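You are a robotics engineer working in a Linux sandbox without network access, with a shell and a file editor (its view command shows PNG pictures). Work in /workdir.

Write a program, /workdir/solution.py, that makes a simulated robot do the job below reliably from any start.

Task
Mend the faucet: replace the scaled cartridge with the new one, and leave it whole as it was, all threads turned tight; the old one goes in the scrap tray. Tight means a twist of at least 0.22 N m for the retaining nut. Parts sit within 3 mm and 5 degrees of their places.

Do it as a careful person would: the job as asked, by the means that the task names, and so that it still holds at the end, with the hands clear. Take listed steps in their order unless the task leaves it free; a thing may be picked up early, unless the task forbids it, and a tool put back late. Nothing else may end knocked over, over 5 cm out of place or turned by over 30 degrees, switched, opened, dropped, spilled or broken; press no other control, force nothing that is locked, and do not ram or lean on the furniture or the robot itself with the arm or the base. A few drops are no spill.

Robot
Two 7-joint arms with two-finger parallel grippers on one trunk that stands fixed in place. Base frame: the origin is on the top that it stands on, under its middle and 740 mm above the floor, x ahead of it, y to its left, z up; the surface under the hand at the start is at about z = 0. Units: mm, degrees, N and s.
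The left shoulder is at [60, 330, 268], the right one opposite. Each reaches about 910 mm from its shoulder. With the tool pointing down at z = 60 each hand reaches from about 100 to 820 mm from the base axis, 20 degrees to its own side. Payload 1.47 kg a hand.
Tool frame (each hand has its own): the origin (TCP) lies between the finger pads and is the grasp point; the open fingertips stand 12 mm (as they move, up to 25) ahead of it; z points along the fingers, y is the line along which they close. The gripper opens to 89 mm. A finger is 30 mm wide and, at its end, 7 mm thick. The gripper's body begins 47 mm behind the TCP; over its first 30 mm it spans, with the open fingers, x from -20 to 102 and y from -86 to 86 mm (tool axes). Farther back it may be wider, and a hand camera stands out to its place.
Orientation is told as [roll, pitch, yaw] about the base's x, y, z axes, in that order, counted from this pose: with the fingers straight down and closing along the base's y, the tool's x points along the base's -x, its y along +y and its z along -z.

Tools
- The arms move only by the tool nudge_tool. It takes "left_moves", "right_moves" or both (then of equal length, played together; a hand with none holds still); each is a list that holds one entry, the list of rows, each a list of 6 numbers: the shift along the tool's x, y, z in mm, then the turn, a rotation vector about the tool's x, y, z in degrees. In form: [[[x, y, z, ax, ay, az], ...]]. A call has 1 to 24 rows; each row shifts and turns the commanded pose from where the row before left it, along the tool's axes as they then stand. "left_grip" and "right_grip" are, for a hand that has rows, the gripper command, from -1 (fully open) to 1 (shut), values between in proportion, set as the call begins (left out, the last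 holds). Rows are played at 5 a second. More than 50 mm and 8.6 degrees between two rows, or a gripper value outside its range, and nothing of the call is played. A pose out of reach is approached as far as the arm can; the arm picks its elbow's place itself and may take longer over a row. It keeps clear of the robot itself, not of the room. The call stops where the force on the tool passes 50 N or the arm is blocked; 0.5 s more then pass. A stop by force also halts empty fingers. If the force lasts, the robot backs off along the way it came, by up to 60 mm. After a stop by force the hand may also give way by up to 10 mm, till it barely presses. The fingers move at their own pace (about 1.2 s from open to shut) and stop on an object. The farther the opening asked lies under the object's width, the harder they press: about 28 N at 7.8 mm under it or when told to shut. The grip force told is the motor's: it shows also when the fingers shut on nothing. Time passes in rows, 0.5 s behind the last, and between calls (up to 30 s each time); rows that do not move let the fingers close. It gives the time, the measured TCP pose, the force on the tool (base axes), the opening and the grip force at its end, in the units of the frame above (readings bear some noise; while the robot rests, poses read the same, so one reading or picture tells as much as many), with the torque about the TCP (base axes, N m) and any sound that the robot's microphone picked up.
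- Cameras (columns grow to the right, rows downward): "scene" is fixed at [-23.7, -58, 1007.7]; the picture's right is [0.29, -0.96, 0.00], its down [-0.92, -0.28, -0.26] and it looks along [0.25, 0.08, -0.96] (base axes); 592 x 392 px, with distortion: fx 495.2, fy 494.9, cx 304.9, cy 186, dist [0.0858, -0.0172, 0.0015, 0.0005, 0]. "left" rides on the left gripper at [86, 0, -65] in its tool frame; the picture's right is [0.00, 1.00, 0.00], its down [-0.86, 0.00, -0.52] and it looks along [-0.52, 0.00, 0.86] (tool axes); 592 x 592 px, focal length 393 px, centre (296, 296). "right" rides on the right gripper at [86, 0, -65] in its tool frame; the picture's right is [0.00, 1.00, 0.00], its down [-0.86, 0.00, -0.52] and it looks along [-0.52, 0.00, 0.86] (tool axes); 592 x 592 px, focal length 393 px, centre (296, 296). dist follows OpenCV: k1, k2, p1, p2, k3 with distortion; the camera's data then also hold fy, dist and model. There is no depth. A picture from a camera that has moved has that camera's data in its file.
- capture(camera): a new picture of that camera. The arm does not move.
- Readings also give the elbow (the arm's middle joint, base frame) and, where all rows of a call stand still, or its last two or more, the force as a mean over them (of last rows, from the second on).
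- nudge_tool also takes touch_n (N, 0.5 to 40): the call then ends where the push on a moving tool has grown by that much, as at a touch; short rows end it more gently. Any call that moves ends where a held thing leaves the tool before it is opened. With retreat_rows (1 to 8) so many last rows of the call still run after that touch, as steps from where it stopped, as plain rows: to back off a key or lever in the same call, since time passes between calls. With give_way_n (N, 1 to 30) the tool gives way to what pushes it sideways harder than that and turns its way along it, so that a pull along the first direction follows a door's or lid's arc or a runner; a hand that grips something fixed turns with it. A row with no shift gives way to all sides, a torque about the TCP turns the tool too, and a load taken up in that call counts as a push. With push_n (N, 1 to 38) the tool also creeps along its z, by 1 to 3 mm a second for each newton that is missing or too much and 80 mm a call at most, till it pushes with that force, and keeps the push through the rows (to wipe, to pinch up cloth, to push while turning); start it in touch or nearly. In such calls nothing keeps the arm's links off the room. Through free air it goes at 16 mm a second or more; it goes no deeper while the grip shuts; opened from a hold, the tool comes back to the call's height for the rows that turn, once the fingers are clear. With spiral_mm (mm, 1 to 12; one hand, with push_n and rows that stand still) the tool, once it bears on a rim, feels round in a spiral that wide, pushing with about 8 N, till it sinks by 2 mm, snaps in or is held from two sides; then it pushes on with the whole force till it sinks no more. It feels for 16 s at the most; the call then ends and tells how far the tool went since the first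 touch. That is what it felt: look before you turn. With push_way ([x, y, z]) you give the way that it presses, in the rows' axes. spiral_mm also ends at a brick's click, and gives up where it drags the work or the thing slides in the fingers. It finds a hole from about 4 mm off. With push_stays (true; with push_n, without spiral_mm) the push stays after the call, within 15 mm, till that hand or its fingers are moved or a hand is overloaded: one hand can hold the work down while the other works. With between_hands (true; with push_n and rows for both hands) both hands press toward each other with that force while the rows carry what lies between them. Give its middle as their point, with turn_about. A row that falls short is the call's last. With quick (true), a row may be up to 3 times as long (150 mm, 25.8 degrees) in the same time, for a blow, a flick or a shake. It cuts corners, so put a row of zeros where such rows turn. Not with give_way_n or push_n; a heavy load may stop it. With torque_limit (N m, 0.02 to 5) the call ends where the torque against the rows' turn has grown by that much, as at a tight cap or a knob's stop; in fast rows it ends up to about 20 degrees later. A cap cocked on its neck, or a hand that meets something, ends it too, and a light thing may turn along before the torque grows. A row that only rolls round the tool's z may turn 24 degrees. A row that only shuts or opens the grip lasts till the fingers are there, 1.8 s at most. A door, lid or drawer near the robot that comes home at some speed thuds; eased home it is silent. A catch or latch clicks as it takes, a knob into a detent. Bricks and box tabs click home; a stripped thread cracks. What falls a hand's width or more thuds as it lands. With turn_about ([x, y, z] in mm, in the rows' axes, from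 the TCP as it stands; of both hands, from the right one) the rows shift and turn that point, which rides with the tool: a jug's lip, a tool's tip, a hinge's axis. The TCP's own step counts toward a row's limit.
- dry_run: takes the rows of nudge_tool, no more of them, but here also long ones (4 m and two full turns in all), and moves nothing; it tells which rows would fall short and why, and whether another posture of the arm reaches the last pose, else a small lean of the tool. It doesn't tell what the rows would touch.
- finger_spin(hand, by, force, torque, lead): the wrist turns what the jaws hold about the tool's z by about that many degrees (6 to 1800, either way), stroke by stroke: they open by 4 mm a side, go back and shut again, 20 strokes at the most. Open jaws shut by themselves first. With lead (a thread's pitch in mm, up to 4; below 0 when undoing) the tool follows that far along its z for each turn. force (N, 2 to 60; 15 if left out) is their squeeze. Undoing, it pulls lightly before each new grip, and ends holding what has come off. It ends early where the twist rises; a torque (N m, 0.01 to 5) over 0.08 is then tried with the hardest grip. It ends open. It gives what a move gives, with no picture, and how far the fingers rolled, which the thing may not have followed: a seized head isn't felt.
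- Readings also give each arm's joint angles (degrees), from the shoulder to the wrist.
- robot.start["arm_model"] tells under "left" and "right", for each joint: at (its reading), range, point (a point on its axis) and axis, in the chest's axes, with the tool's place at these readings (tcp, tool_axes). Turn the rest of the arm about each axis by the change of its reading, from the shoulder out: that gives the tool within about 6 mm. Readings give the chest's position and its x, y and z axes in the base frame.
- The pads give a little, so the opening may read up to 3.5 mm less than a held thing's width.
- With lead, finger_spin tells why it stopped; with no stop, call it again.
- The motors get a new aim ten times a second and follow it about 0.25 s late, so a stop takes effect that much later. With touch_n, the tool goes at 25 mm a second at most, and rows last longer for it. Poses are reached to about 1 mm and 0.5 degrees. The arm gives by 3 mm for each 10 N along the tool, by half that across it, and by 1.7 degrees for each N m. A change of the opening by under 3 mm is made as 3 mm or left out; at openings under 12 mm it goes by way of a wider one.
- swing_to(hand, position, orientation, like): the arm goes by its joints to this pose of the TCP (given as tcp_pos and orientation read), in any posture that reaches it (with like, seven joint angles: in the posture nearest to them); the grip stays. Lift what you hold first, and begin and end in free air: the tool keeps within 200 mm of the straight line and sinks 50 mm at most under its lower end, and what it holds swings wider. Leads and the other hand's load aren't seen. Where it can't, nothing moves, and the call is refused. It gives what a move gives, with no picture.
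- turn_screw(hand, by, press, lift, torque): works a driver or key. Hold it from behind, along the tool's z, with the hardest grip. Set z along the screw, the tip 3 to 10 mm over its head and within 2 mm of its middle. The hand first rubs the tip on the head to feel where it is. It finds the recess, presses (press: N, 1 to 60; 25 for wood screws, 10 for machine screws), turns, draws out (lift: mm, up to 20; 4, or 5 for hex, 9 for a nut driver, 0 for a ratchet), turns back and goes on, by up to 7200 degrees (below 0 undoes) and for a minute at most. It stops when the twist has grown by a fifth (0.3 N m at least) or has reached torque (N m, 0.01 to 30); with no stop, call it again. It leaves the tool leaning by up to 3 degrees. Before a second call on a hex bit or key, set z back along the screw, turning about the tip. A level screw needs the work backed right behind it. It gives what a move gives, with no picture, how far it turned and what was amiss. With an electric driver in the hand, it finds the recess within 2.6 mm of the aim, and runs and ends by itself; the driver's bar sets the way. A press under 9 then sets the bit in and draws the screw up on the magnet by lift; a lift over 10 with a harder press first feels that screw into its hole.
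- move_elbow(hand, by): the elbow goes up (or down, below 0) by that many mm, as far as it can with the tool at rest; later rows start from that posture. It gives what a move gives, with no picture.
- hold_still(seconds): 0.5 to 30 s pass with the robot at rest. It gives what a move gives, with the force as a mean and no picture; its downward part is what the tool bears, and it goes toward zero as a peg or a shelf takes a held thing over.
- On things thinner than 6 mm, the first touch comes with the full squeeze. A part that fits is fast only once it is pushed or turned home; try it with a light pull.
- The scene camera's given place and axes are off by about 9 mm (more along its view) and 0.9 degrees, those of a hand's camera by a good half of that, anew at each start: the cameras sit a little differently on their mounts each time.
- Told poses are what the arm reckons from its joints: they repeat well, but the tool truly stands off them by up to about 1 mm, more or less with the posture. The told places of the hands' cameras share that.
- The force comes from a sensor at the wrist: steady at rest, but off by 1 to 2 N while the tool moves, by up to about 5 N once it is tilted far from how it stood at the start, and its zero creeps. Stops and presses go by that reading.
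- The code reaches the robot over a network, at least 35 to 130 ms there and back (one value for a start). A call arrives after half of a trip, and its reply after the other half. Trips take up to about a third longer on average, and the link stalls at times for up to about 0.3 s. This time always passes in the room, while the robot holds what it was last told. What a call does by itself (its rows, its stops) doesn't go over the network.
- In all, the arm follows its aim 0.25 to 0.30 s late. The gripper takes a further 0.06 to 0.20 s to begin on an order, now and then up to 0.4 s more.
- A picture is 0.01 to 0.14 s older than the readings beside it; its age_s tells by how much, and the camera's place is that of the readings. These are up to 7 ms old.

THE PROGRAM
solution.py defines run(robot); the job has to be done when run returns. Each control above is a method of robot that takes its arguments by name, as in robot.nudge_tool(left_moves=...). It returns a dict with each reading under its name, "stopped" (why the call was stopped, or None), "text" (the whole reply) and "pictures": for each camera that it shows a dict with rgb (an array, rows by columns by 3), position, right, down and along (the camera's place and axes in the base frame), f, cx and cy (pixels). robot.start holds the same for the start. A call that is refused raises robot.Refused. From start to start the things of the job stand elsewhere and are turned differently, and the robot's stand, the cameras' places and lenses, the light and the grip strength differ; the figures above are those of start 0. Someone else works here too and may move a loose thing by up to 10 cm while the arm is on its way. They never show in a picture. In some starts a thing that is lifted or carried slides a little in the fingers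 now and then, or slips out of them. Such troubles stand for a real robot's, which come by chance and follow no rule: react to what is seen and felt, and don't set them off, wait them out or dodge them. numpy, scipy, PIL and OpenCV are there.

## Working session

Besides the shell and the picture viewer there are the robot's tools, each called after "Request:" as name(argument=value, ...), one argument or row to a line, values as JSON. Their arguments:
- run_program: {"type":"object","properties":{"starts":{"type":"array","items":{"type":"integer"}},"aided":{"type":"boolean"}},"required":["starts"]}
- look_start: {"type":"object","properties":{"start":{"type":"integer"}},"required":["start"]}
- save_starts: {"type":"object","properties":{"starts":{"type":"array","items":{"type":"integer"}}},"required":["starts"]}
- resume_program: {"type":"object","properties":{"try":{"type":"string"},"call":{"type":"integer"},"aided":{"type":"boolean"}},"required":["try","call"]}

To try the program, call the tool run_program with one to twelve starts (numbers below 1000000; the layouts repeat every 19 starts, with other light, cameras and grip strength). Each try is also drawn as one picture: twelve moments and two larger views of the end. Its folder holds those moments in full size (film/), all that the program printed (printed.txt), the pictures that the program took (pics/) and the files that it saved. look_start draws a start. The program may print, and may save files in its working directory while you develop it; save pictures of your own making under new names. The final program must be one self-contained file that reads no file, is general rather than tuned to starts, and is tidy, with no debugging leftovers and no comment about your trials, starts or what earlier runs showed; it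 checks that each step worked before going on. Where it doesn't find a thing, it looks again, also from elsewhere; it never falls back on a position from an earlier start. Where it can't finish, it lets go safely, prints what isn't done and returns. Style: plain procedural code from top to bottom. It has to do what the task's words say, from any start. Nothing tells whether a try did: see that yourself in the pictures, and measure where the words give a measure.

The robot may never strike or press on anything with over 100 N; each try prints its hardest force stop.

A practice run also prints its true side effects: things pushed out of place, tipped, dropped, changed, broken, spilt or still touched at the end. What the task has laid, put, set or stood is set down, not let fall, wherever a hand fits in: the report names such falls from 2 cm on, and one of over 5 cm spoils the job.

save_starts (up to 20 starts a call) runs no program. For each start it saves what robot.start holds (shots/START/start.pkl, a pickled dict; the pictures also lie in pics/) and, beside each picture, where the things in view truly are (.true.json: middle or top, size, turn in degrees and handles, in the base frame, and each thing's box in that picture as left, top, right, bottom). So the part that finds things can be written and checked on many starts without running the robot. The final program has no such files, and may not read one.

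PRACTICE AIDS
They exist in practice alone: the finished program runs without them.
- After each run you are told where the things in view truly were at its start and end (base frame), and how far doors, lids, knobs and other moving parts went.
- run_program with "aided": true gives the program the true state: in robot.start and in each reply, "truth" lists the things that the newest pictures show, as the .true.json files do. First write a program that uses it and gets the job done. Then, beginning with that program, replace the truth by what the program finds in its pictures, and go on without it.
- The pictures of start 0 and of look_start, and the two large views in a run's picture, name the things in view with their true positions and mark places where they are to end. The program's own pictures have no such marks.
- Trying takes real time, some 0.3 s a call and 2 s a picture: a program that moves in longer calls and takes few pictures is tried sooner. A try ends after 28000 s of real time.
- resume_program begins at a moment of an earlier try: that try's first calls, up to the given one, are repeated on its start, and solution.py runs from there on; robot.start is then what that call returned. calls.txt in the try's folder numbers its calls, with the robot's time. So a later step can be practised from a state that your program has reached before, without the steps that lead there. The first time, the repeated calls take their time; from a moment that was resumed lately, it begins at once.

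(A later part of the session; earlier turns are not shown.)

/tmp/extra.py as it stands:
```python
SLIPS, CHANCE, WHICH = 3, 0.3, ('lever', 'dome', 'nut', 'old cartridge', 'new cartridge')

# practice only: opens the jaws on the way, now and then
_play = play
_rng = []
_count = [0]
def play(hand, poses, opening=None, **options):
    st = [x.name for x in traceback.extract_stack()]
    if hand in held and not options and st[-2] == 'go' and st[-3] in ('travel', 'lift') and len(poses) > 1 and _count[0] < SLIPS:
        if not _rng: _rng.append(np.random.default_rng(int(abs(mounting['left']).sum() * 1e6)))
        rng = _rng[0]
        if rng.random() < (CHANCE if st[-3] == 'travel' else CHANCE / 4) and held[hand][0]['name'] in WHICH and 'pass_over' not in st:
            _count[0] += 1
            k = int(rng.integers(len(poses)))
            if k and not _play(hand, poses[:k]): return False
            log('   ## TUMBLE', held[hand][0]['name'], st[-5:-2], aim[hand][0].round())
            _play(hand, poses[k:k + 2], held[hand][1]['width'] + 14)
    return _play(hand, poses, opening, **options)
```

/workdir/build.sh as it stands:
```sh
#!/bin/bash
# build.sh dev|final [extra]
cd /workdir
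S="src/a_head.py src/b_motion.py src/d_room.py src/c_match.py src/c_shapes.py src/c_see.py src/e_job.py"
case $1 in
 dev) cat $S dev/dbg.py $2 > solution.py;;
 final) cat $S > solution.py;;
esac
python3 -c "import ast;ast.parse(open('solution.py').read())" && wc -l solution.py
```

```bash
cd /workdir && cat src/e_job.py
```

```text
# ---------------------------------------------------------------- taking and setting down

def grips_of(form, tilts):
    return [dict(turn=turn, tilt=tilt, hold=form['hold'] + 0.15 * abs(tilt), offset=form['offset'], width=form['width'],
                 opening=form['width'] + 21, fits=False) for turn in range(0, 360, form['period']) for tilt in tilts]


def fitting_grips(worker, part):
    """The grips with which the worker can put the part into the faucet, or pass it over where it is tipped."""
    return [dict(grip, fits=True) for grip in grips_of(lie_of(part), [0]) if part['tip'] or part['kind'] == 'nut'
            or abs(wrist_roll(worker, room['faucet'][0], seated_yaw(part['kind']) + grip['turn'])) < 130]


def shifting_grips(part, tilts):
    """The grips that serve only to move the part to a better place."""
    return grips_of(NECK if part['kind'] == 'cartridge' and not part['tip'] else lie_of(part), tilts)


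def dragging_grips(part):
    """No true grips: the fingertips rest on the part's top."""
    low, high = lie_of(part)['bounds'][0]
    return grips_of(dict(hold=high[2] + 37, offset=(low + high)[:2] / 2, width=0, period=30), (0, -20, 20))


def way_out(stop):
    """The stops by which a gripped part leaves the table; a leaning hand first draws it out sideways."""
    place, heading, tilt = stop
    aside = np.r_[-45 * np.sign(tilt) * unit(heading), 0]
    return [(place + shift, heading, tilt) for shift in (5 * UP, 5 * UP + aside, 20 * UP + aside)]


def best_grip(hand, part, grips, least_gap):
    """The roomiest of the grips that the arm reaches, or None."""
    blocks = obstacles(without=['faucet' if part['fitted'] else part['name']])
    choices = []
    for grip in grips:
        stop = pick_stop(grip, part)
        way = [backed_off(stop, by)[0] for by in (0, 25, LOOK_FROM)]
        gap = clearance(hand_balls(grip['opening']), way, tool_axes(*stop[1:]), blocks).min()
        if grip['tilt'] and grip['width'] and clearance(load_balls(dict(part, fallen=False), grip),
                                                        *pose_of(way_out(stop)[1]), blocks) < 0:
            continue
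        roll = abs(wrist_roll(hand, stop[0], stop[1]))
        swing = abs(wrap(stop[1] - stop_of(aim[hand])[1]))
        folded = max(0, 220 - elbow_room(hand, way_out(stop)[-1]))
        misses = sum(abs(wrap(stop[1] - heading, 180)) < 25 for heading in part['missed'])
        if gap > least_gap and roll < 130:
            merit = min(gap, 20) - 0.04 * roll - 0.03 * swing - 0.1 * abs(grip['tilt']) - 0.3 * folded - 15 * misses
            choices.append((merit, grip, stop))
    for _, grip, stop in sorted(choices, key=lambda choice: -choice[0])[:25]:
        if in_reach(hand, [backed_off(stop, 130), stop] + way_out(stop)):
            return grip
    return None


def choose_grip(worker, part):
    """The hand that takes the part, and its grip."""
    options = [(worker, fitting_grips(worker, part), 7)]
    if not part['fitted']:
        shifting = shifting_grips(part, (0, -20, 20, -35, 35))
        options += [(hand, grips, least_gap) for grips, least_gap in ((shifting, 7), (shifting, 0), (dragging_grips(part), 0))
                    for hand in (worker, other(worker))]
    for hand, grips, least_gap in options:
        retire(other(hand))
        grip = best_grip(hand, part, grips, least_gap)
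        if grip:
            return hand, grip
    raise Trouble(f'no hand can get at the {part["name"]}')


def hover_over(worker, part):
    """Brings a hand before the part and sees it from there; gives that hand and its grip."""
    for _ in range(8):
        if part['lost']:
            search(worker, part)
        hand, grip = choose_grip(worker, part)
        expected = pick_stop(grip, part)
        travel(hand, backed_off(expected, LOOK_FROM), grip['opening'])
        part['lost'] = not sight(hand, part)
        found = pick_stop(grip, part)
        if not part['lost'] and np.linalg.norm(found[0] - expected[0]) < 8 and abs(wrap(found[1] - expected[1])) < 12:
            return hand, grip
    raise Trouble(f'the {part["name"]} can not be pinned down')


def grasp(hand, part, grip):
    """Shuts the fingers on the part below them. False, with the hand back up, where that fails.

    A fallen part may lean on an edge, so the fingers go down beside it as far as they can."""
    stop = pick_stop(grip, part)
    feel = part['fallen'] and not part['fitted'] and grip['hold'] < 50
    settle(hand, backed_off(stop, LOOK_FROM - 12))
    arrived = ease_to(hand, pose_of(pick_stop(grip, dict(part, foot=0)) if feel else stop))
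    if feel and not arrived:
        go(hand, [shifted(hand, (1.5 + fingertips(grip['width']) - fingertips(grip['opening'])) * UP)])
    if arrived or feel:
        set_jaws(hand, 0)
        if holds(hand, grip):
            held[hand] = part, grip
            part['missed'] = []
            return True
        set_jaws(hand, grip['opening'])
    go(hand, [backed_off(stop, LOOK_FROM)])
    part['missed'].append(stop[1])
    part['lost'] = not part['fitted'] or len(part['missed']) > 1
    return False


def drag(hand, part, grip):
    """Draws a part that the fingers can't get round into the open, with a light push on its top."""
    stop = pick_stop(grip, part)
    blocks = obstacles(without=[part['name']])
    balls = np.r_[hand_balls(grip['opening']), load_balls(dict(part, fallen=False), grip)]
    ways = np.c_[unit(np.arange(0, 360, 20)), np.zeros(18)]
    gaps = [clearance(balls, stop[0] + by * ways, tool_axes(*stop[1:]), blocks) for by in (15, 30, 50)]
    shift = 50 * ways[np.sum(gaps, axis=0).argmax()]
    go(hand, [stop], step=15)
    bear_down(hand, 4)
    play(hand, path(hand, [shifted(hand, shift)], step=5))
    go(hand, [backed_off(stop_of(aim[hand]), LOOK_FROM)], step=20)
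    part.update(place=part['place'] + shift[:2], lost=True)


def lift(hand):
    part, grip = held[hand]
    if part['fitted']:
        if part['kind'] == 'nut':
            unscrew(hand)
        under = [each['foot'] + PARTS[each['kind']]['height'] for each in parts.values()
                 if each['fitted'] and each is not part]
        rise = max(under + [BODY_TOP]) + 16 - part['foot']
        go(hand, [shifted(hand, 8 * UP)], step=3)
        go(hand, [shifted(hand, (rise - 8) * UP)], step=10)
        part['fitted'] = False
    else:
        place, heading, _ = stop_of(aim[hand])
        go(hand, way_out((place, heading, grip['tilt'])), step=10)


def release(hand):
    _, grip = held.pop(hand)
    set_jaws(hand, grip['opening'])
    go(hand, [backed_off(stop_of(aim[hand]), LOOK_FROM)], step=20)


def stand(hand, place, yaw, foot):
    """Lowers the held part till the table or the tray bears it. False, with it back up, where it meets something else."""
    part, grip = held[hand]
    stop = grip_stop(grip, place, yaw, foot)
    slack = ASKEW * part['fallen']
    travel(hand, (stop[0] + (22 + slack) * UP, *stop[1:]))
    if bear_down(hand, 4) > stop[0][2] + 16 + slack:
        go(hand, [shifted(hand, 25 * UP)], step=10)
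        return False
    part.update(place=place, yaw=yaw, foot=foot, lost=part['lost'] or part['fallen'], fallen=False)
    release(hand)
    return True


def set_aside(hand, worker):
    part, _ = held[hand]
    for _ in range(3):
        place, yaw = free_spot(hand, worker)
        if stand(hand, place, yaw, 0):
            return True
        cv2.circle(room['bare'], np.rint((place - MAP_CORNER) / MAP_CELL).astype(int), int(70 / MAP_CELL), 0, -1)
    raise Trouble(f'the {part["name"]} can not be set down')


def into_tray(hand, worker):
    part, grip = held[hand]
    for _ in range(4):
        middle, yaw = room['tray']
        blocks = obstacles()
        choices = []
        for offset in [ORIGIN] if part['tip'] else grid(ORIGIN, 1, 1) * (32, 16):
            place = middle + turned(offset, yaw)
            for heading in range(0, 360, 20):
                stop = grip_stop(grip, place, heading - grip['turn'], TRAY_FLOOR)
                gap = clearance(hand_balls(grip['opening']), stop[0], tool_axes(*stop[1:]), blocks)
                merit = (min(gap, 25) + 0.5 * min(elbow_room(hand, stop), 230) - 0.1 * np.linalg.norm(offset)
                         - 0.04 * abs(wrist_roll(hand, place, heading)))
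                choices.append((merit, place, stop))
        place, stop = next(((place, stop) for _, place, stop in sorted(choices, key=lambda choice: -choice[0])[:60:2]
                            if in_reach(hand, [backed_off(stop, 80), stop])), (None, None))
        if stop is None:
            raise Trouble('the tray is out of reach')
        travel(hand, backed_off(stop, 70))
        if not find_tray([look(hand)]) and not find_tray(views_round(hand, middle)):
            raise Trouble('the tray is not to be found')
        place = room['tray'][0] + turned(place - middle, wrap(room['tray'][1] - yaw, 180))
        if distance(room['tray'][0], middle) < 15 and stand(hand, place, stop[1] - grip['turn'], TRAY_FLOOR):
            return True
    raise Trouble('the old cartridge can not be set into the tray')


# ---------------------------------------------------------------- righting a tipped part

def easy_stop(hand, place):
    return place, -60.0 * SIDE[hand], 60.0


def drawn_back(pose, by):
    return pose[0] - by * pose[1][:, 2], pose[1]


def plan_passing(giver):
    """The other hand's grip on the part's top end, its pose in the giver's tool axes, and the giver's pose."""
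    part, grip = held[giver]
    lie, hands = lie_of(part), (giver, other(giver))
    place, axes = pose_of(grip_stop(grip, ORIGIN, 0, 0))
    easy = np.concatenate([pose_of(easy_stop(hand, place))[1].T[::2] for hand in hands])
    choices = []
    for taking in shifting_grips(dict(part, tip=0), [0]):
        upright = pose_of(grip_stop(taking, ORIGIN, 0, 0))
        shift, turn = (lie['origin'] + lie['axes'] @ upright[0] - place) @ axes, axes.T @ lie['axes'] @ upright[1]
        gaps = []
        for width in ('width', 'opening'):
            mine, theirs = hand_balls(grip[width]), hand_balls(taking[width])
            gaps.append((distance_matrix(mine[:, :3], shift + theirs[:, :3] @ turn.T) - mine[:, 3:] - theirs[:, 3]).min())
        both, strain = Rotation.align_vectors(easy, np.r_[np.eye(3)[::2], turn.T[::2]], weights=[1, 4, 1.1, 4])
        choices.append((min(*gaps, 10) - 3 * strain, taking, shift, turn, both.as_matrix()))
    _, taking, shift, turn, axes = max(choices, key=lambda choice: choice[0])
    blocks, balls = obstacles(), hand_balls(FULLY_OPEN)
    places = np.array([(x, y, z) for x in range(200, 481, 20) for y in range(-200, 201, 20) for z in range(280, 601, 20)])
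    margins = []
    for hand, pose in zip(hands, [(places, axes), (places + axes @ shift, axes @ turn)]):
        for by in (0, 110):
            span = np.linalg.norm(arm_span(hand, drawn_back(pose, by)), axis=1)
            margins += [clearance(balls, *drawn_back(pose, by), blocks) - 45, span - 260, 580 - span,
                        wall_gap(drawn_back(pose, HAND_LENGTH + by)[0]) - 170]
    margins = np.min(margins, axis=0)
    best = np.argmax(np.minimum(margins, 25) - 0.05 * (places[:, 2] + np.abs(places[:, 1])))
    if margins[best] < -20:
        raise Trouble(f'there is no room to turn the {part["name"]} over')
    return taking, (shift, turn), (places[best], axes)


def pass_over(giver):
    """The other hand takes the tipped part by its top end, in the air. Gives the hand that then holds it."""
    taker = other(giver)
    part, grip = held[giver]
    taking, (shift, turn), (place, axes) = plan_passing(giver)
    waits = {giver: easy_stop(giver, drawn_back((place, axes), 80)[0]),
             taker: easy_stop(taker, drawn_back((place + axes @ shift, axes @ turn), 110)[0])}
    turned_away = []
    try:
        for hand in (giver, taker):
            travel(hand, waits[hand], taking['opening'] if hand == taker else None)
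            turned_away.insert(0, hand)
            if not glide(hand, (waits[hand][0], axes @ turn if hand == taker else axes)):
                return giver
            note_drift(hand)
        glide(giver, (place, axes))
        place, axes = measured(giver)
        target = place + axes @ shift, axes @ turn
        glide(taker, drawn_back(target, 40))
        note_drift(taker)
        ease_to(taker, target)
        if np.linalg.norm(measured(taker)[0] - target[0]) < 4:
            set_jaws(taker, 0)
            if holds(taker, taking):
                held[taker] = held.pop(giver)[0], taking
                part.update(tip=0, lost=True)
        empty, opening = (giver, grip['opening']) if taker in held else (taker, taking['opening'])
        set_jaws(empty, opening)
        glide(empty, (waits[empty][0], aim[empty][1]), step=12)
        return other(empty)
    finally:
        for hand in turned_away:
            with suppress(Dropped):
                glide(hand, (waits[hand][0], aim[hand][1]))
            with suppress(Dropped):
                glide(hand, pose_of(waits[hand]))


# ---------------------------------------------------------------- work at the faucet

def roll_by(hand, angle, rate, rise=0.0, **options):
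    """Turns the hand about the faucet's axis, counter-clockwise for angles above 0."""
    place, heading, _ = stop_of(aim[hand])
    shares = np.linspace(0, 1, int(np.ceil(abs(angle) / rate)) + 1)[1:]
    return play(hand, [(place + share * rise * UP, tool_axes(heading + share * angle, 0)) for share in shares], **options)


def regrip_nut(hand, toward, height):
    """Lets the nut go, winds the wrist by whole flats up to that roll and grips again."""
    part, grip = held.pop(hand)
    place, heading, _ = stop_of(aim[hand])
    angle = 60 * np.trunc((toward - wrist_roll(hand, place, heading)) / 60)
    set_jaws(hand, 46)
    roll_by(hand, angle, 20)
    settle(hand, (np.r_[room['faucet'][0], height], heading + angle, 0))
    set_jaws(hand, 0)
    held[hand] = part, grip


def is_fast(hand):
    """Whether the held part resists a light pull."""
    stop = stop_of(aim[hand])
    play(hand, path(hand, [(stop[0] + 4 * UP, *stop[1:])], step=2))
    fast = upward_force(hand) < -2.8
    play(hand, path(hand, [stop]))
    return fast


def unscrew(hand):
    """Turns the nut up by half turns, under a light pull, till it comes away."""
    height = aim[hand][0][2]
    for stroke in range(12):
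        regrip_nut(hand, -110, height + min(stroke / 2, THREAD_TURNS) * THREAD_PITCH)
        go(hand, [shifted(hand, 1.5 * UP)])
        roll_by(hand, 180, 15, THREAD_PITCH / 2)
        if not is_fast(hand):
            return
    raise Trouble('the retaining nut does not come off')


def twist(hand, samples):
    """The mean torque against tightening."""
    torques = []
    for _ in range(samples):
        reading.update(robot.hold_still(seconds=0.5))
        torques.append(reading[hand + '_ft_torque'][2])
    return float(np.mean(torques))


def tighten(hand, zero):
    """Turns the seated nut in small steps until the measured twist is enough."""
    for _ in range(16):
        roll_by(hand, -2, 2)
        torque = twist(hand, 3) - zero
        if torque > NUT_TWIST - 0.05:
            torque = twist(hand, 12) - zero
        slipping = reading[hand + '_grip_width'] > PARTS['nut']['width'] + 1
        if torque > NUT_TWIST or slipping and torque > 0.27:
            print(f'The nut is turned with {torque:.2f} N m.')
            roll_by(hand, 2, 2)
            return True
        if slipping:
            break
    return False


def screw_on(hand, zero):
    """Turns the nut down its thread and tight. False where it does not take the thread."""
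    lowest = PARTS['nut']['seat'] + PARTS['nut']['hold']
    turns = 0.0
    for _ in range(30):
        roll = wrist_roll(hand, *stop_of(aim[hand])[:2])
        if roll < -65:
            if turns > 3.4 and not is_fast(hand):
                break
            regrip_nut(hand, 110, lowest + max(0, THREAD_TURNS - turns) * THREAD_PITCH)
            continue
        stroke = min(roll + 100, 180)
        free = roll_by(hand, -stroke, 12, -2 * THREAD_PITCH * stroke / 360, torque_limit=0.14)
        turns += (roll - wrist_roll(hand, *stop_of(aim[hand])[:2])) / 360
        if not free and (twist(hand, 3) - zero > 0.04 or turns > 2.7) and tighten(hand, zero):
            return True
    return False


def press_top(hand, part, force):
    """Pushes the part home with the fingertips. False where its top then stands too high."""
    form = PARTS[part['kind']]
    opening = 23
    level = form['seat'] + form['height'] + fingertips(opening)
    heading = stop_of(aim[hand])[1]
    set_jaws(hand, opening)
    settle(hand, (np.r_[room['faucet'][0], level + 10], heading, 0))
    bear_down(hand, 5)
    high = bear_down(hand, force) - level
    go(hand, [(np.r_[room['faucet'][0], level + 30], heading, 0)], step=15)
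    return high < 2.0


def is_home(hand, part):
    """Presses the part that was just let go, and tells whether it sits as it should."""
    if part['kind'] == 'cartridge':
        return True
    if part['kind'] == 'nut':
        return press_top(hand, part, 5)
    if not any(press_top(hand, part, force) and 'snap' in heard for force in (30, 36)):
        return False
    if part['kind'] == 'dome':
        return True
    set_jaws(hand, FULLY_OPEN)
    error = lever_error(hand)
    part['yaw'] = seated_yaw('lever') + error
    return abs(error) < 3.2


def into_faucet(hand, worker):
    """Fits the held part. False where it is not home; it then lies on the table or loosely on the faucet."""
    part, grip = held[hand]
    form = PARTS[part['kind']]
    place, yaw = room['faucet'][0], seated_yaw(part['kind'])
    if part['kind'] == 'nut':
        yaw = outward(hand, place) + 90 - grip['turn']
    seat = grip_stop(grip, place, yaw, form['seat'])
    top = max([each['foot'] + PARTS[each['kind']]['height'] for each in parts.values() if each['fitted']] + [BODY_TOP])
    above = backed_off(seat, top + 16 - form['seat'])
    travel(hand, above)
    settle(hand, above)
    heard.clear()
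    zero = twist(hand, 3) if part['kind'] == 'nut' else 0
    limit = seat[0][2] + (13 if part['kind'] == 'nut' else 9)
    height = bear_down(hand, 6)
    if height > limit:
        height = bear_down(hand, 9, spiral_mm=4)
    if height > limit or part['kind'] == 'nut' and not screw_on(hand, zero):
        go(hand, [shifted(hand, (above[0][2] - aim[hand][0][2]) * UP)], step=10)
        set_aside(hand, worker)
        return False
    part.update(place=place, yaw=stop_of(aim[hand])[1] - grip['turn'], foot=form['seat'], fitted=True)
    release(hand)
    part['fallen'] = not is_home(hand, part)
    return not part['fallen']


def take(worker, part):
    """The hand that has lifted the part, or None."""
    hand, grip = hover_over(worker, part)
    if not grip['width']:
        drag(hand, part, grip)
    elif grasp(hand, part, grip):
        lift(hand)
        return hand
    return None


def shift_part(worker, name, deliver):
    """Takes the part and delivers it. One that is badly held or tipped goes by way of the table."""
    part = parts[name]
    for _ in range(16):
        try:
            hand = next(iter(held), None) or take(worker, part)
            if hand is None:
                continue
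            fits = held[hand][1]['fits']
            if deliver is set_aside or fits and (deliver is into_tray or not part['fallen'] and not part['tip']):
                if deliver(hand, worker):
                    return
                continue
            if fits and part['tip'] and not part['fallen']:
                hand = pass_over(hand)
                retire(other(hand))
            if hand in held:
                set_aside(hand, worker)
        except (Dropped, Stuck) as mishap:
            print(f'Beginning anew: {mishap}.')
            for hand in HANDS:
                if hand in held and part['fitted']:
                    release(hand)
                if isinstance(mishap, Stuck):
                    retire(hand)
                elif aim[hand][0][2] < 250:
                    go(hand, [shifted(hand, 60 * UP)], opening=45)
    raise Trouble(f'the {name} does not get to its place')


def let_go_safely(hand):
    """Lowers what the hand holds onto whatever is beneath and lifts the hand away."""
    try:
        if hand in held:
            bear_down(hand, 5)
            release(hand)
    except (Trouble, robot.Refused):
        held.pop(hand, None)
    try:
        retire(hand)
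    except (Trouble, robot.Refused):
        print(f'The {hand} hand could not be lifted away.')


STEPS = [('take the lever off', 'lever', set_aside),
         ('take the dome cover off', 'dome', set_aside),
         ('unscrew the retaining nut', 'nut', set_aside),
         ('put the old cartridge into the tray', 'old cartridge', into_tray),
         ('put the new cartridge in', 'new cartridge', into_faucet),
         ('screw the retaining nut tight', 'nut', into_faucet),
         ('put the dome cover on', 'dome', into_faucet),
         ('put the lever on', 'lever', into_faucet)]


def run(the_robot):
    global robot
    robot = the_robot
    reading.update(robot.start)
    room['wall'] = np.array([1500.0, 0.0]), 0.0
    for hand in HANDS:
        aim[hand] = measured(hand)
        shoulder[hand] = np.array(robot.start['arm_model'][hand]['point'][0][:2])
        rest_side[hand] = outward(hand, aim[hand][0])
        mounting[hand] = np.zeros(6)
    steps = list(STEPS)
    try:
        views = survey()
        worker = 'left' if room['faucet'][0][1] > -25 else 'right'
        centre_on_faucet(worker, views)
        del views
        while steps:
            shift_part(worker, *steps[0][1:])
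            steps.pop(0)
        print('The faucet is mended.')
    except (Trouble, robot.Refused) as trouble:
        print(f'Giving up: {trouble}. Not done: ' + '; '.join(step[0] for step in steps))
    for hand in HANDS:
        let_go_safely(hand)
```

```bash
cd /workdir && cat src/c_match.py src/c_shapes.py dev/dbg.py dev/summ.py
```

```text
# ---------------------------------------------------------------- matching shapes to pictures
# A shape is a list of convex solids, each given as (corners, colour). It is matched by the
# direction of its visible edges and by the colour within its solids.

EDGE_BINS = 12
MAP_SCALE = 120
COLOURS = ['red', 'blue', 'brass', 'dark', 'grey', 'wood']


def disc(radius, *heights, corners=24):
    return np.array([(*(radius * unit(360 * k / corners)), z) for k in range(corners) for z in heights])


def box(xs, ys, zs):
    return np.array([(x, y, z) for x in xs for y in ys for z in zs], float)


def sculpt(solids, spacing):
    """Samples the edges and the insides of the solids."""
    samples, hulls = [], []
    for index, (corners, colour) in enumerate(solids):
        hull = ConvexHull(corners)
        hulls.append(np.unique(hull.equations.round(5), axis=0))
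        normals, size = hull.equations[:, :3], np.median(np.ptp(corners, axis=0))
        for facet, neighbours in enumerate(hull.neighbors):
            for opposite, neighbour in enumerate(neighbours):
                if neighbour > facet and normals[facet] @ normals[neighbour] < 0.999:
                    a, b = corners[np.delete(hull.simplices[facet], opposite)]
                    count = max(1, round(np.linalg.norm(b - a) / spacing))
                    samples += [(a + (k + 0.5) / count * (b - a), (b - a) / count, normals[facet], normals[neighbour],
                                 -1, -1, size) for k in range(count)]
        if colour:
            shares = np.random.default_rng(0).dirichlet(np.full(len(corners), 2 / len(corners)), 24)
            samples += [(point, UP, UP, -UP, COLOURS.index(colour), index, size) for point in shares @ corners]
    names = ('points', 'steps', 'face', 'other face', 'colour', 'solid', 'size')
    return dict(zip(names, map(np.array, zip(*samples))), hulls=hulls)


def in_sight(shape, eye):
    """Which samples show from the eye, given in the shape's own frame."""
    rays = eye - shape['points']
    rays /= np.linalg.norm(rays, axis=1)[:, None]
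    crease = (shape['face'] * shape['other face']).sum(1) < 0.7
    shows = crease | ((shape['face'] * rays).sum(1) * (shape['other face'] * rays).sum(1) < 0)
    for index, planes in enumerate(shape['hulls']):
        rates = rays @ planes[:, :3].T + 1e-9
        spans = -(shape['points'] @ planes[:, :3].T + planes[:, 3]) / rates
        chord = np.where(rates > 0, spans, np.inf).min(1) - np.where(rates < 0, spans, 0).max(1).clip(0)
        shows &= (chord < 0.05) | (shape['solid'] == index)
    return shows


def camera_of(picture, error):
    """The camera's place and its projection matrix, with its mounting error (shift, turn) taken in."""
    axes = np.array([picture['right'], picture['down'], picture['along']])
    eye = picture['position'] + error[:3] @ axes
    lens = np.array([[picture['f'], 0, picture['cx'] - 0.5], [0, picture['f'], picture['cy'] - 0.5], [0, 0, 1]])
    return eye, lens @ Rotation.from_rotvec(error[3:], degrees=True).as_matrix() @ axes


def camera_in(view):
    return camera_of(view['picture'], mounting[view['hand']])


def project(camera, points):
    eye, matrix = camera
    rays = (points - eye) @ matrix.T
    return rays[..., :2] / np.maximum(rays[..., 2:], 1)


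def feature_maps(rgb):
    """For each edge direction and each colour, a map from -1 (against) to 1 (for)."""
    image = np.log(cv2.GaussianBlur(rgb.astype(np.float32), (0, 0), 0.7) + 15)
    dx, dy = (cv2.Sobel(image, -1, *order, scale=0.125) for order in ((1, 0), (0, 1)))
    energy = (dx ** 2 + dy ** 2).sum(2)
    weight = 1 / (np.sqrt(energy) + 0.08) / (np.sqrt(energy) + 0.02)
    even, odd = (dy ** 2 - dx ** 2).sum(2) * weight, -2 * (dx * dy).sum(2) * weight
    for cos, sin in unit(np.arange(EDGE_BINS) * 360 / EDGE_BINS).astype(np.float32):
        yield even * cos + odd * sin
    red, green, blue = cv2.split(image)
    rosy, yellow = red - green, green - blue
    woody = (yellow > 0.12) & (yellow < 0.6) & (np.abs(rosy - 0.4 * yellow) < 0.15)
    usual_yellow, usual_light = (np.median(each[woody]) if woody.any() else 0 for each in (yellow, green))
    warmth = (rosy + yellow) / max(1.5 * usual_yellow, 0.3)
    tints = [(rosy - 0.7 * yellow - 0.2) / 0.15, (-0.25 - rosy - yellow) / 0.15, (yellow - usual_yellow - 0.2) / 0.12,
             (usual_light - green - 0.6) / 0.3, (0.55 - np.abs(warmth)) / 0.15,
             np.minimum((warmth - 0.55) / 0.15, (0.2 - np.abs(rosy - 0.4 * yellow)) / 0.05)]
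    for tint in tints:
        yield np.clip(tint, -1, 1).astype(np.float32)


def view_of(hand, picture):
    """The picture's feature maps from fine to coarse, blank where the fingers or their load hide the room."""
    camera = camera_of(picture, mounting[hand])
    place, axes = measured(hand)
    free = np.zeros(picture['rgb'].shape[:2], np.uint8)
    free[2:-2, 2:-2] = 1
    opening = reading[hand + '_grip_width']
    hulls = [load_balls(*held[hand])[:, :3]] if hand in held else []
    for side in (-1, 1):
        finger = box((-18, 18), side * (opening / 2 + np.array([-3, 14])), fingertips(opening) + np.array([3, -50]))
        hulls.append(np.r_[finger, [(0, side * (opening / 2 + 45), -45)]])
    for hull in hulls:
        cv2.fillConvexPoly(free, cv2.convexHull(project(camera, place + hull @ axes.T).astype(np.int32)), 0)
    levels = [[] for _ in range(5)]
    for feature in feature_maps(picture['rgb']):
        feature = MAP_SCALE * feature * free
        for level in levels:
            level.append(np.pad(np.rint(feature[1:-1, 1:-1]).astype(np.int8), 1))
            feature = cv2.pyrDown(feature)
    return dict(hand=hand, picture=picture, levels=[np.array(level) for level in levels])


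def rate(view, shape, places, yaw, foot, coarseness):
    """How well the shape matches the view at each of the places, which lie close together."""
    eye, matrix = camera = camera_in(view)
    origin = np.r_[places.mean(0), foot]
    turn = Rotation.from_euler('z', yaw, degrees=True).as_matrix()
    shows = in_sight(shape, (eye - origin) @ turn) & (shape['size'] > coarseness)
    points, colours = origin + shape['points'][shows] @ turn.T, shape['colour'][shows]
    steps = project(camera, points + shape['steps'][shows] @ turn.T) - project(camera, points)
    channels = np.where(colours < 0, np.rint(bearing(steps) * EDGE_BINS / 180).astype(int) % EDGE_BINS,
                        EDGE_BINS + colours)
    lengths = np.linalg.norm(steps, axis=1) * (colours < 0)
    counts = np.bincount(colours + 1)[colours + 1]
    weights = lengths / max(lengths.sum(), 1e-9) + (colours >= 0) * 0.2 / np.maximum(counts, 10)
    rays = (points - eye) @ matrix.T
    level = int(np.clip(np.log2(coarseness * view['picture']['f'] / max(rays[:, 2].mean(), 1)), 0, 4))
    maps = view['levels'][level]
    rays = rays.T.astype(np.float32)[:, None] + (matrix[:, :2] @ (places - origin[:2]).T).astype(np.float32)[..., None]
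    scale = 1 / 2 ** level / np.maximum(rays[2], 1)
    columns = np.clip(rays[0] * scale + 0.5, 0, maps.shape[2] - 1).astype(np.int32)
    rows = np.clip(rays[1] * scale + 0.5, 0, maps.shape[1] - 1).astype(np.int32)
    values = maps.take((channels * maps.shape[1] + rows) * maps.shape[2] + columns)
    return values @ weights / max(weights.sum(), 1) / MAP_SCALE


def grid(middle, reach, step):
    offsets = step * np.arange(-(reach // step), reach // step + 1)
    return middle + np.stack(np.meshgrid(offsets, offsets), -1).reshape(-1, 2)


def scan(views, shape, places, yaws, foot, step):
    """The best score at each place and the yaw that gives it."""
    scores = np.zeros((len(yaws), len(places)))
    _, tiles = np.unique((places - places.min(0)) // max(90, 12 * step), axis=0, return_inverse=True)
    for tile in range(tiles.max() + 1):
        inside = tiles.ravel() == tile
        for row, yaw in zip(scores, yaws):
            row[inside] = np.mean([rate(view, shape, places[inside], yaw, foot, step) for view in views], 0)
    return scores.max(0), np.asarray(yaws, float)[scores.argmax(0)]


def fit(views, shape, foot, places, yaws, step, finest=0.2, tries=3):
    """The best (score, place, yaw) of the shape, from a scan over the places, refined step by step."""
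    scores, best_yaws = scan(views, shape, places, yaws, foot, step)
    results = []
    for _ in range(tries):
        best = scores.argmax()
        place, yaw = places[best], best_yaws[best]
        scores[distance(places, place) < 4 * step] = -9
        size, swing = step, yaws[1] - yaws[0] if len(yaws) > 1 else 0
        while size > finest:
            size, swing = size / 2, swing / 2
            near = grid(place, 3 * size, size)
            near_scores, near_yaws = scan(views, shape, near, np.unique(yaw + swing * np.arange(-2, 3)), foot, size)
            score, place, yaw = (each[near_scores.argmax()] for each in (near_scores, near, near_yaws))
        results.append((score, place, yaw))
    return max(results, key=lambda result: result[0])


# ---------------------------------------------------------------- what the things look like

MARKS = [(box((-1.6, 1.6), (-3.6, -0.4), (24, 24.2)), 'red'), (box((-1.6, 1.6), (0.4, 3.6), (24, 24.2)), 'blue')]
KEY = [(box((17.4, 20.5), (-2, 2), (0, 34)), 'red')]
STEM = [(box((-4.5, 4.5), (-4.5, 4.5), (56, 74)), None)]
SOLIDS = {
    'lever': [(disc(20.8, 0, 21), None), (np.r_[disc(20.8, 21), disc(19.3, 24)], 'grey'),
              (box((20, 88), (-7, 7), (13, 22)), None), (disc(6.3, -0.2, 0), 'dark')] + MARKS,
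    'dome': [(np.r_[disc(22.5, 0, 9), disc(20.5, 14.5), disc(16, 17.8)], 'grey'),
             (disc(12.3, 17.8, 18), 'dark'), (disc(19, -0.2, 0), None)],
    'nut': [(disc(18.5, 10, 21.8, corners=6), 'brass'), (disc(17, 0.2, 10), 'brass'),
            (disc(11.8, 21.8, 22), 'dark'), (disc(11.5, 0, 0.2), 'dark')],
    'new cartridge': [(disc(17.5, 0, 34), 'blue'), (disc(11, 34, 56), 'grey')] + STEM,
    'old cartridge': [(disc(17.5, 0, 34), None), (disc(11, 34, 56), None)] + STEM,
    'marks': MARKS,
    'key': KEY,
    'screw': [(disc(3.7, 0, 1, corners=12), 'grey')],
    'faucet': [(disc(20, 107, 131, corners=12), 'grey'), (box((20, 88), (-7, 7), (120, 129)), 'grey'),
               (disc(23.5, 19, 106, corners=12), None),
               (np.r_[box([23], (-8, 8), (55, 65)), box([130], (-8, 8), (80, 90))], None),
               (box((-87, 87), (-57, 57), (0, 19)) @ Rotation.from_euler('z', 20, degrees=True).as_matrix(), None)],
    'tray': [(box((-62.5, 62.5), (-47.5, 47.5), (0, 24)), 'red')],
    'leaflet': [(np.r_[box((0, 193), (-210, 210), [0]), box([153], (-210, 210), [265])], 'grey')],
}
SHAPES = {name: sculpt(solids, {'faucet': 16, 'tray': 10, 'leaflet': 16}.get(name, 3)) for name, solids in SOLIDS.items()}


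def lies(name):
    """The ways in which the part rests on a table with its middle over the origin; the first is upright."""
    kind = name.split()[-1]
    middle = PARTS[kind]['height'] / 2 * UP
    results = []
    for form in [dict(PARTS[kind], angles=(0, 0, 0), pinch=(0, 0, 0))] + TIPPED[kind]:
        turn = Rotation.from_euler('xyz', form['angles'], degrees=True)
        lowest = min(turn.apply(corners)[:, 2].min() for corners, _ in SOLIDS[name])
        origin = np.r_[-turn.apply(middle)[:2], -lowest]
        solids = [(origin + turn.apply(corners), colour) for corners, colour in SOLIDS[name]]
        lopsided = kind == 'lever' or abs(turn.apply(UP)[2]) < 0.5
        results.append(dict(form, origin=origin, axes=turn.as_matrix(), offset=(origin + turn.apply(form['pinch']))[:2],
                            shape=sculpt(solids, 3), bounds=[(corners.min(0), corners.max(0)) for corners, _ in solids],
                            yaws=range(0, 360, 12) if lopsided else range(0, 60, 15) if kind == 'nut' else [0]))
    return results


LIES = {name: lies(name) for name in ('lever', 'dome', 'nut', 'new cartridge', 'old cartridge')}


def lie_of(part):
    return LIES[part['name']][part['tip']]


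import pickle, sys, traceback, time
_N = [0]
def log(*a):
    with open('log.txt', 'a') as f: print(*a, file=f)
def _stack():
    return [x.name for x in traceback.extract_stack()[:-2] if x.filename == __file__ and x.name not in ('run', 'play', 'go', '<genexpr>', '<lambda>', 'shift_part', 'w', 'f')]
def _p(p): return (p['name'], p['place'].round(1).tolist(), round(float(p['yaw'])), float(p['foot']), p['tip'])
def _wrap(name):
    g = globals()[name]
    def w(*a, **k):
        t = time.process_time(); r = g(*a, **k)
        log('   ##', name, r if isinstance(r, (bool, np.bool_)) else round(float(r), 2) if name in ('best_score', 'lever_error') else '', [_p(x) for x in a if isinstance(x, dict) and 'fitted' in x] or '',
            {k: (v[0].round(1).tolist(), round(float(v[1]), 1)) for k, v in room.items() if k != 'bare'} if name in ('survey', 'calibrate', 'find_tray') else '',
            {h: m.round(1).tolist() for h, m in mounting.items()} if name == 'calibrate' else '', 'cpu %.1f' % (time.process_time() - t))
        return r
    globals()[name] = w
for _n in ('survey', 'calibrate', 'find', 'find_key', 'sight', 'find_tray', 'best_score', 'grasp', 'lever_error'): _wrap(_n)
class _Spy:
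    def __init__(s, r): s.r = r; s.start = r.start; s.Refused = r.Refused; s.n = 0
    def __getattr__(s, k):
        def f(**kw):
            st = _stack()
            try: r = getattr(s.r, k)(**kw)
            except s.r.Refused as e:
                log('REFUSED', k, e); raise
            s.n += 1
            if k == 'capture':
                _N[0] += 1; cam = kw['camera']; name = st[-2] if len(st) > 1 else 'x'
                pickle.dump(dict(pic=r['pictures'][cam], hand=cam, r={k: v for k, v in reading.items() if k not in ('pictures', 'truth')}, truth=r.get('truth'),
                     parts={k: dict(v) for k, v in parts.items()}, room={k: v for k, v in room.items()}, mounting=dict(mounting), held={h: (p['name'], g) for h, (p, g) in held.items()}), open(f'p{_N[0]:02d}_{name}.pkl', 'wb'))
                log(s.n, '   snap', _N[0], name, [(o['name'], o['centre'][:2], o['foot_top_z'][0], o['yaw'], o['tilt']) for o in r.get('truth') or [] if 'centre' in o and o['name'] not in ('leaflet', 'scrap tray')] if name not in ('overview', 'centre_on_faucet') else '')
                return r
            if k == 'dry_run':
                if 'fall short' in r['text']: log(s.n, '   dry', '/'.join(x for x in st if x not in ('can_follow',))[-40:], r['text'][:150].replace('\n', ' '))
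                return r
            h = kw.get('hand') or ('left' if 'left_moves' in kw else 'right' if 'right_moves' in kw else s.h); s.h = h
            o = {a: b for a, b in kw.items() if 'moves' not in a and a not in ('push_way', 'hand', 'seconds', 'position', 'orientation', 'like')}
            if k == 'hold_still': log(s.n, '     T', r[h + '_ft_torque'][2], r[h + '_grip_width']); return r
            log(s.n, 't%.0f' % r['time'], '/'.join(st[-3:]), h[0], r[h + '_tcp_pos'], 'o', r[h + '_orientation'], 'F', r[h + '_force'], 'Tz', r[h + '_ft_torque'][2], 'w', r[h + '_grip_width'], 'q', [int(v) for v in r[h + '_joint angles']], {a.replace(h + '_', ''): round(b, 2) for a, b in o.items()} or '')
            for l in r['text'].split('\n'):
                if not l.startswith(('time', 'left_', 'right_', 'chest', 'left joints', 'right joints')): log('   >>', l[:200])
            return r
        return f
_run = run
def run(r):
    _run(_Spy(r))
import sys,glob,re,os
for d in sorted(glob.glob(f'runs/{sys.argv[1]}_start*')):
    if not os.path.exists(d+'/log.txt'): continue
    L=open(d+'/log.txt').read().split('\n')
    out=[];last=None
    for l in L:
        m=re.match(r'\d+ t\d+ (\S+) ([lr]) \[(\S+), (\S+), (\S+)\]',l)
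        if m:
            if last and 'bear_down' in last[0] and 'bear_down' not in m[1]: out.append(last[0].split('/')[-2][:2]+'%.0f'%last[1])
            last=(m[1],float(m[5])); h=m[2]
        elif '## grasp' in l: out.append(('' if 'True' in l else '!')+h.upper()+':'+re.search(r"\('(\w+)",l)[1])
        elif '## sight False' in l: out.append('UNSEEN')
        elif '## find ' in l: out.append('find'+('' if 'True' in l else '!'))
        elif '## find_key False' in l: out.append('nokey')
        elif 'heard' in l: out.append('*'+l.split()[-1][:2])
        elif 'spiral' in l and '>>' in l: out.append('SPIRAL')
        elif 'left the tool' in l and 'press_top' not in last[0] and 'retire' not in last[0]: out.append('DROP')
        elif 'TUMBLE' in l: out.append('TUMBLE')
        elif 'leant on' in l: out.append('LEANT')
        elif 'out of reach' in l: out.append('OOR')
    print(d.split('start')[1],int(d.split('start')[1])%19,' '.join(out))
```

```bash
cd /workdir && ./build.sh dev /tmp/extra.py && ls runs | tail -5 && python3 dev/summ.py 032 && grep -c move_elbow runs/032_start159/calls.txt; cat runs/032_start159/printed.txt
```

```text
1570 solution.py
029_start155
029_start156
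029_start159
030_start151
032_start159
159 7 R:lever TUMBLE R:lever *po st27 *po R:dome TUMBLE *sn R:dome *po st25 R:nut st37 R:old TUMBLE find nokey R:old st86 OOR OOR OOR find OOR OOR R:new st65 nokey R:new in128 R:nut in120 pr127 find R:dome in114 *sn pr131 find R:lever in135 *sn pr156
5
Beginning anew: the lever slipped from the fingers.
Beginning anew: the dome slipped from the fingers.
Beginning anew: the old cartridge slipped from the fingers.
The nut is turned with 0.43 N m.
The faucet is mended.
```

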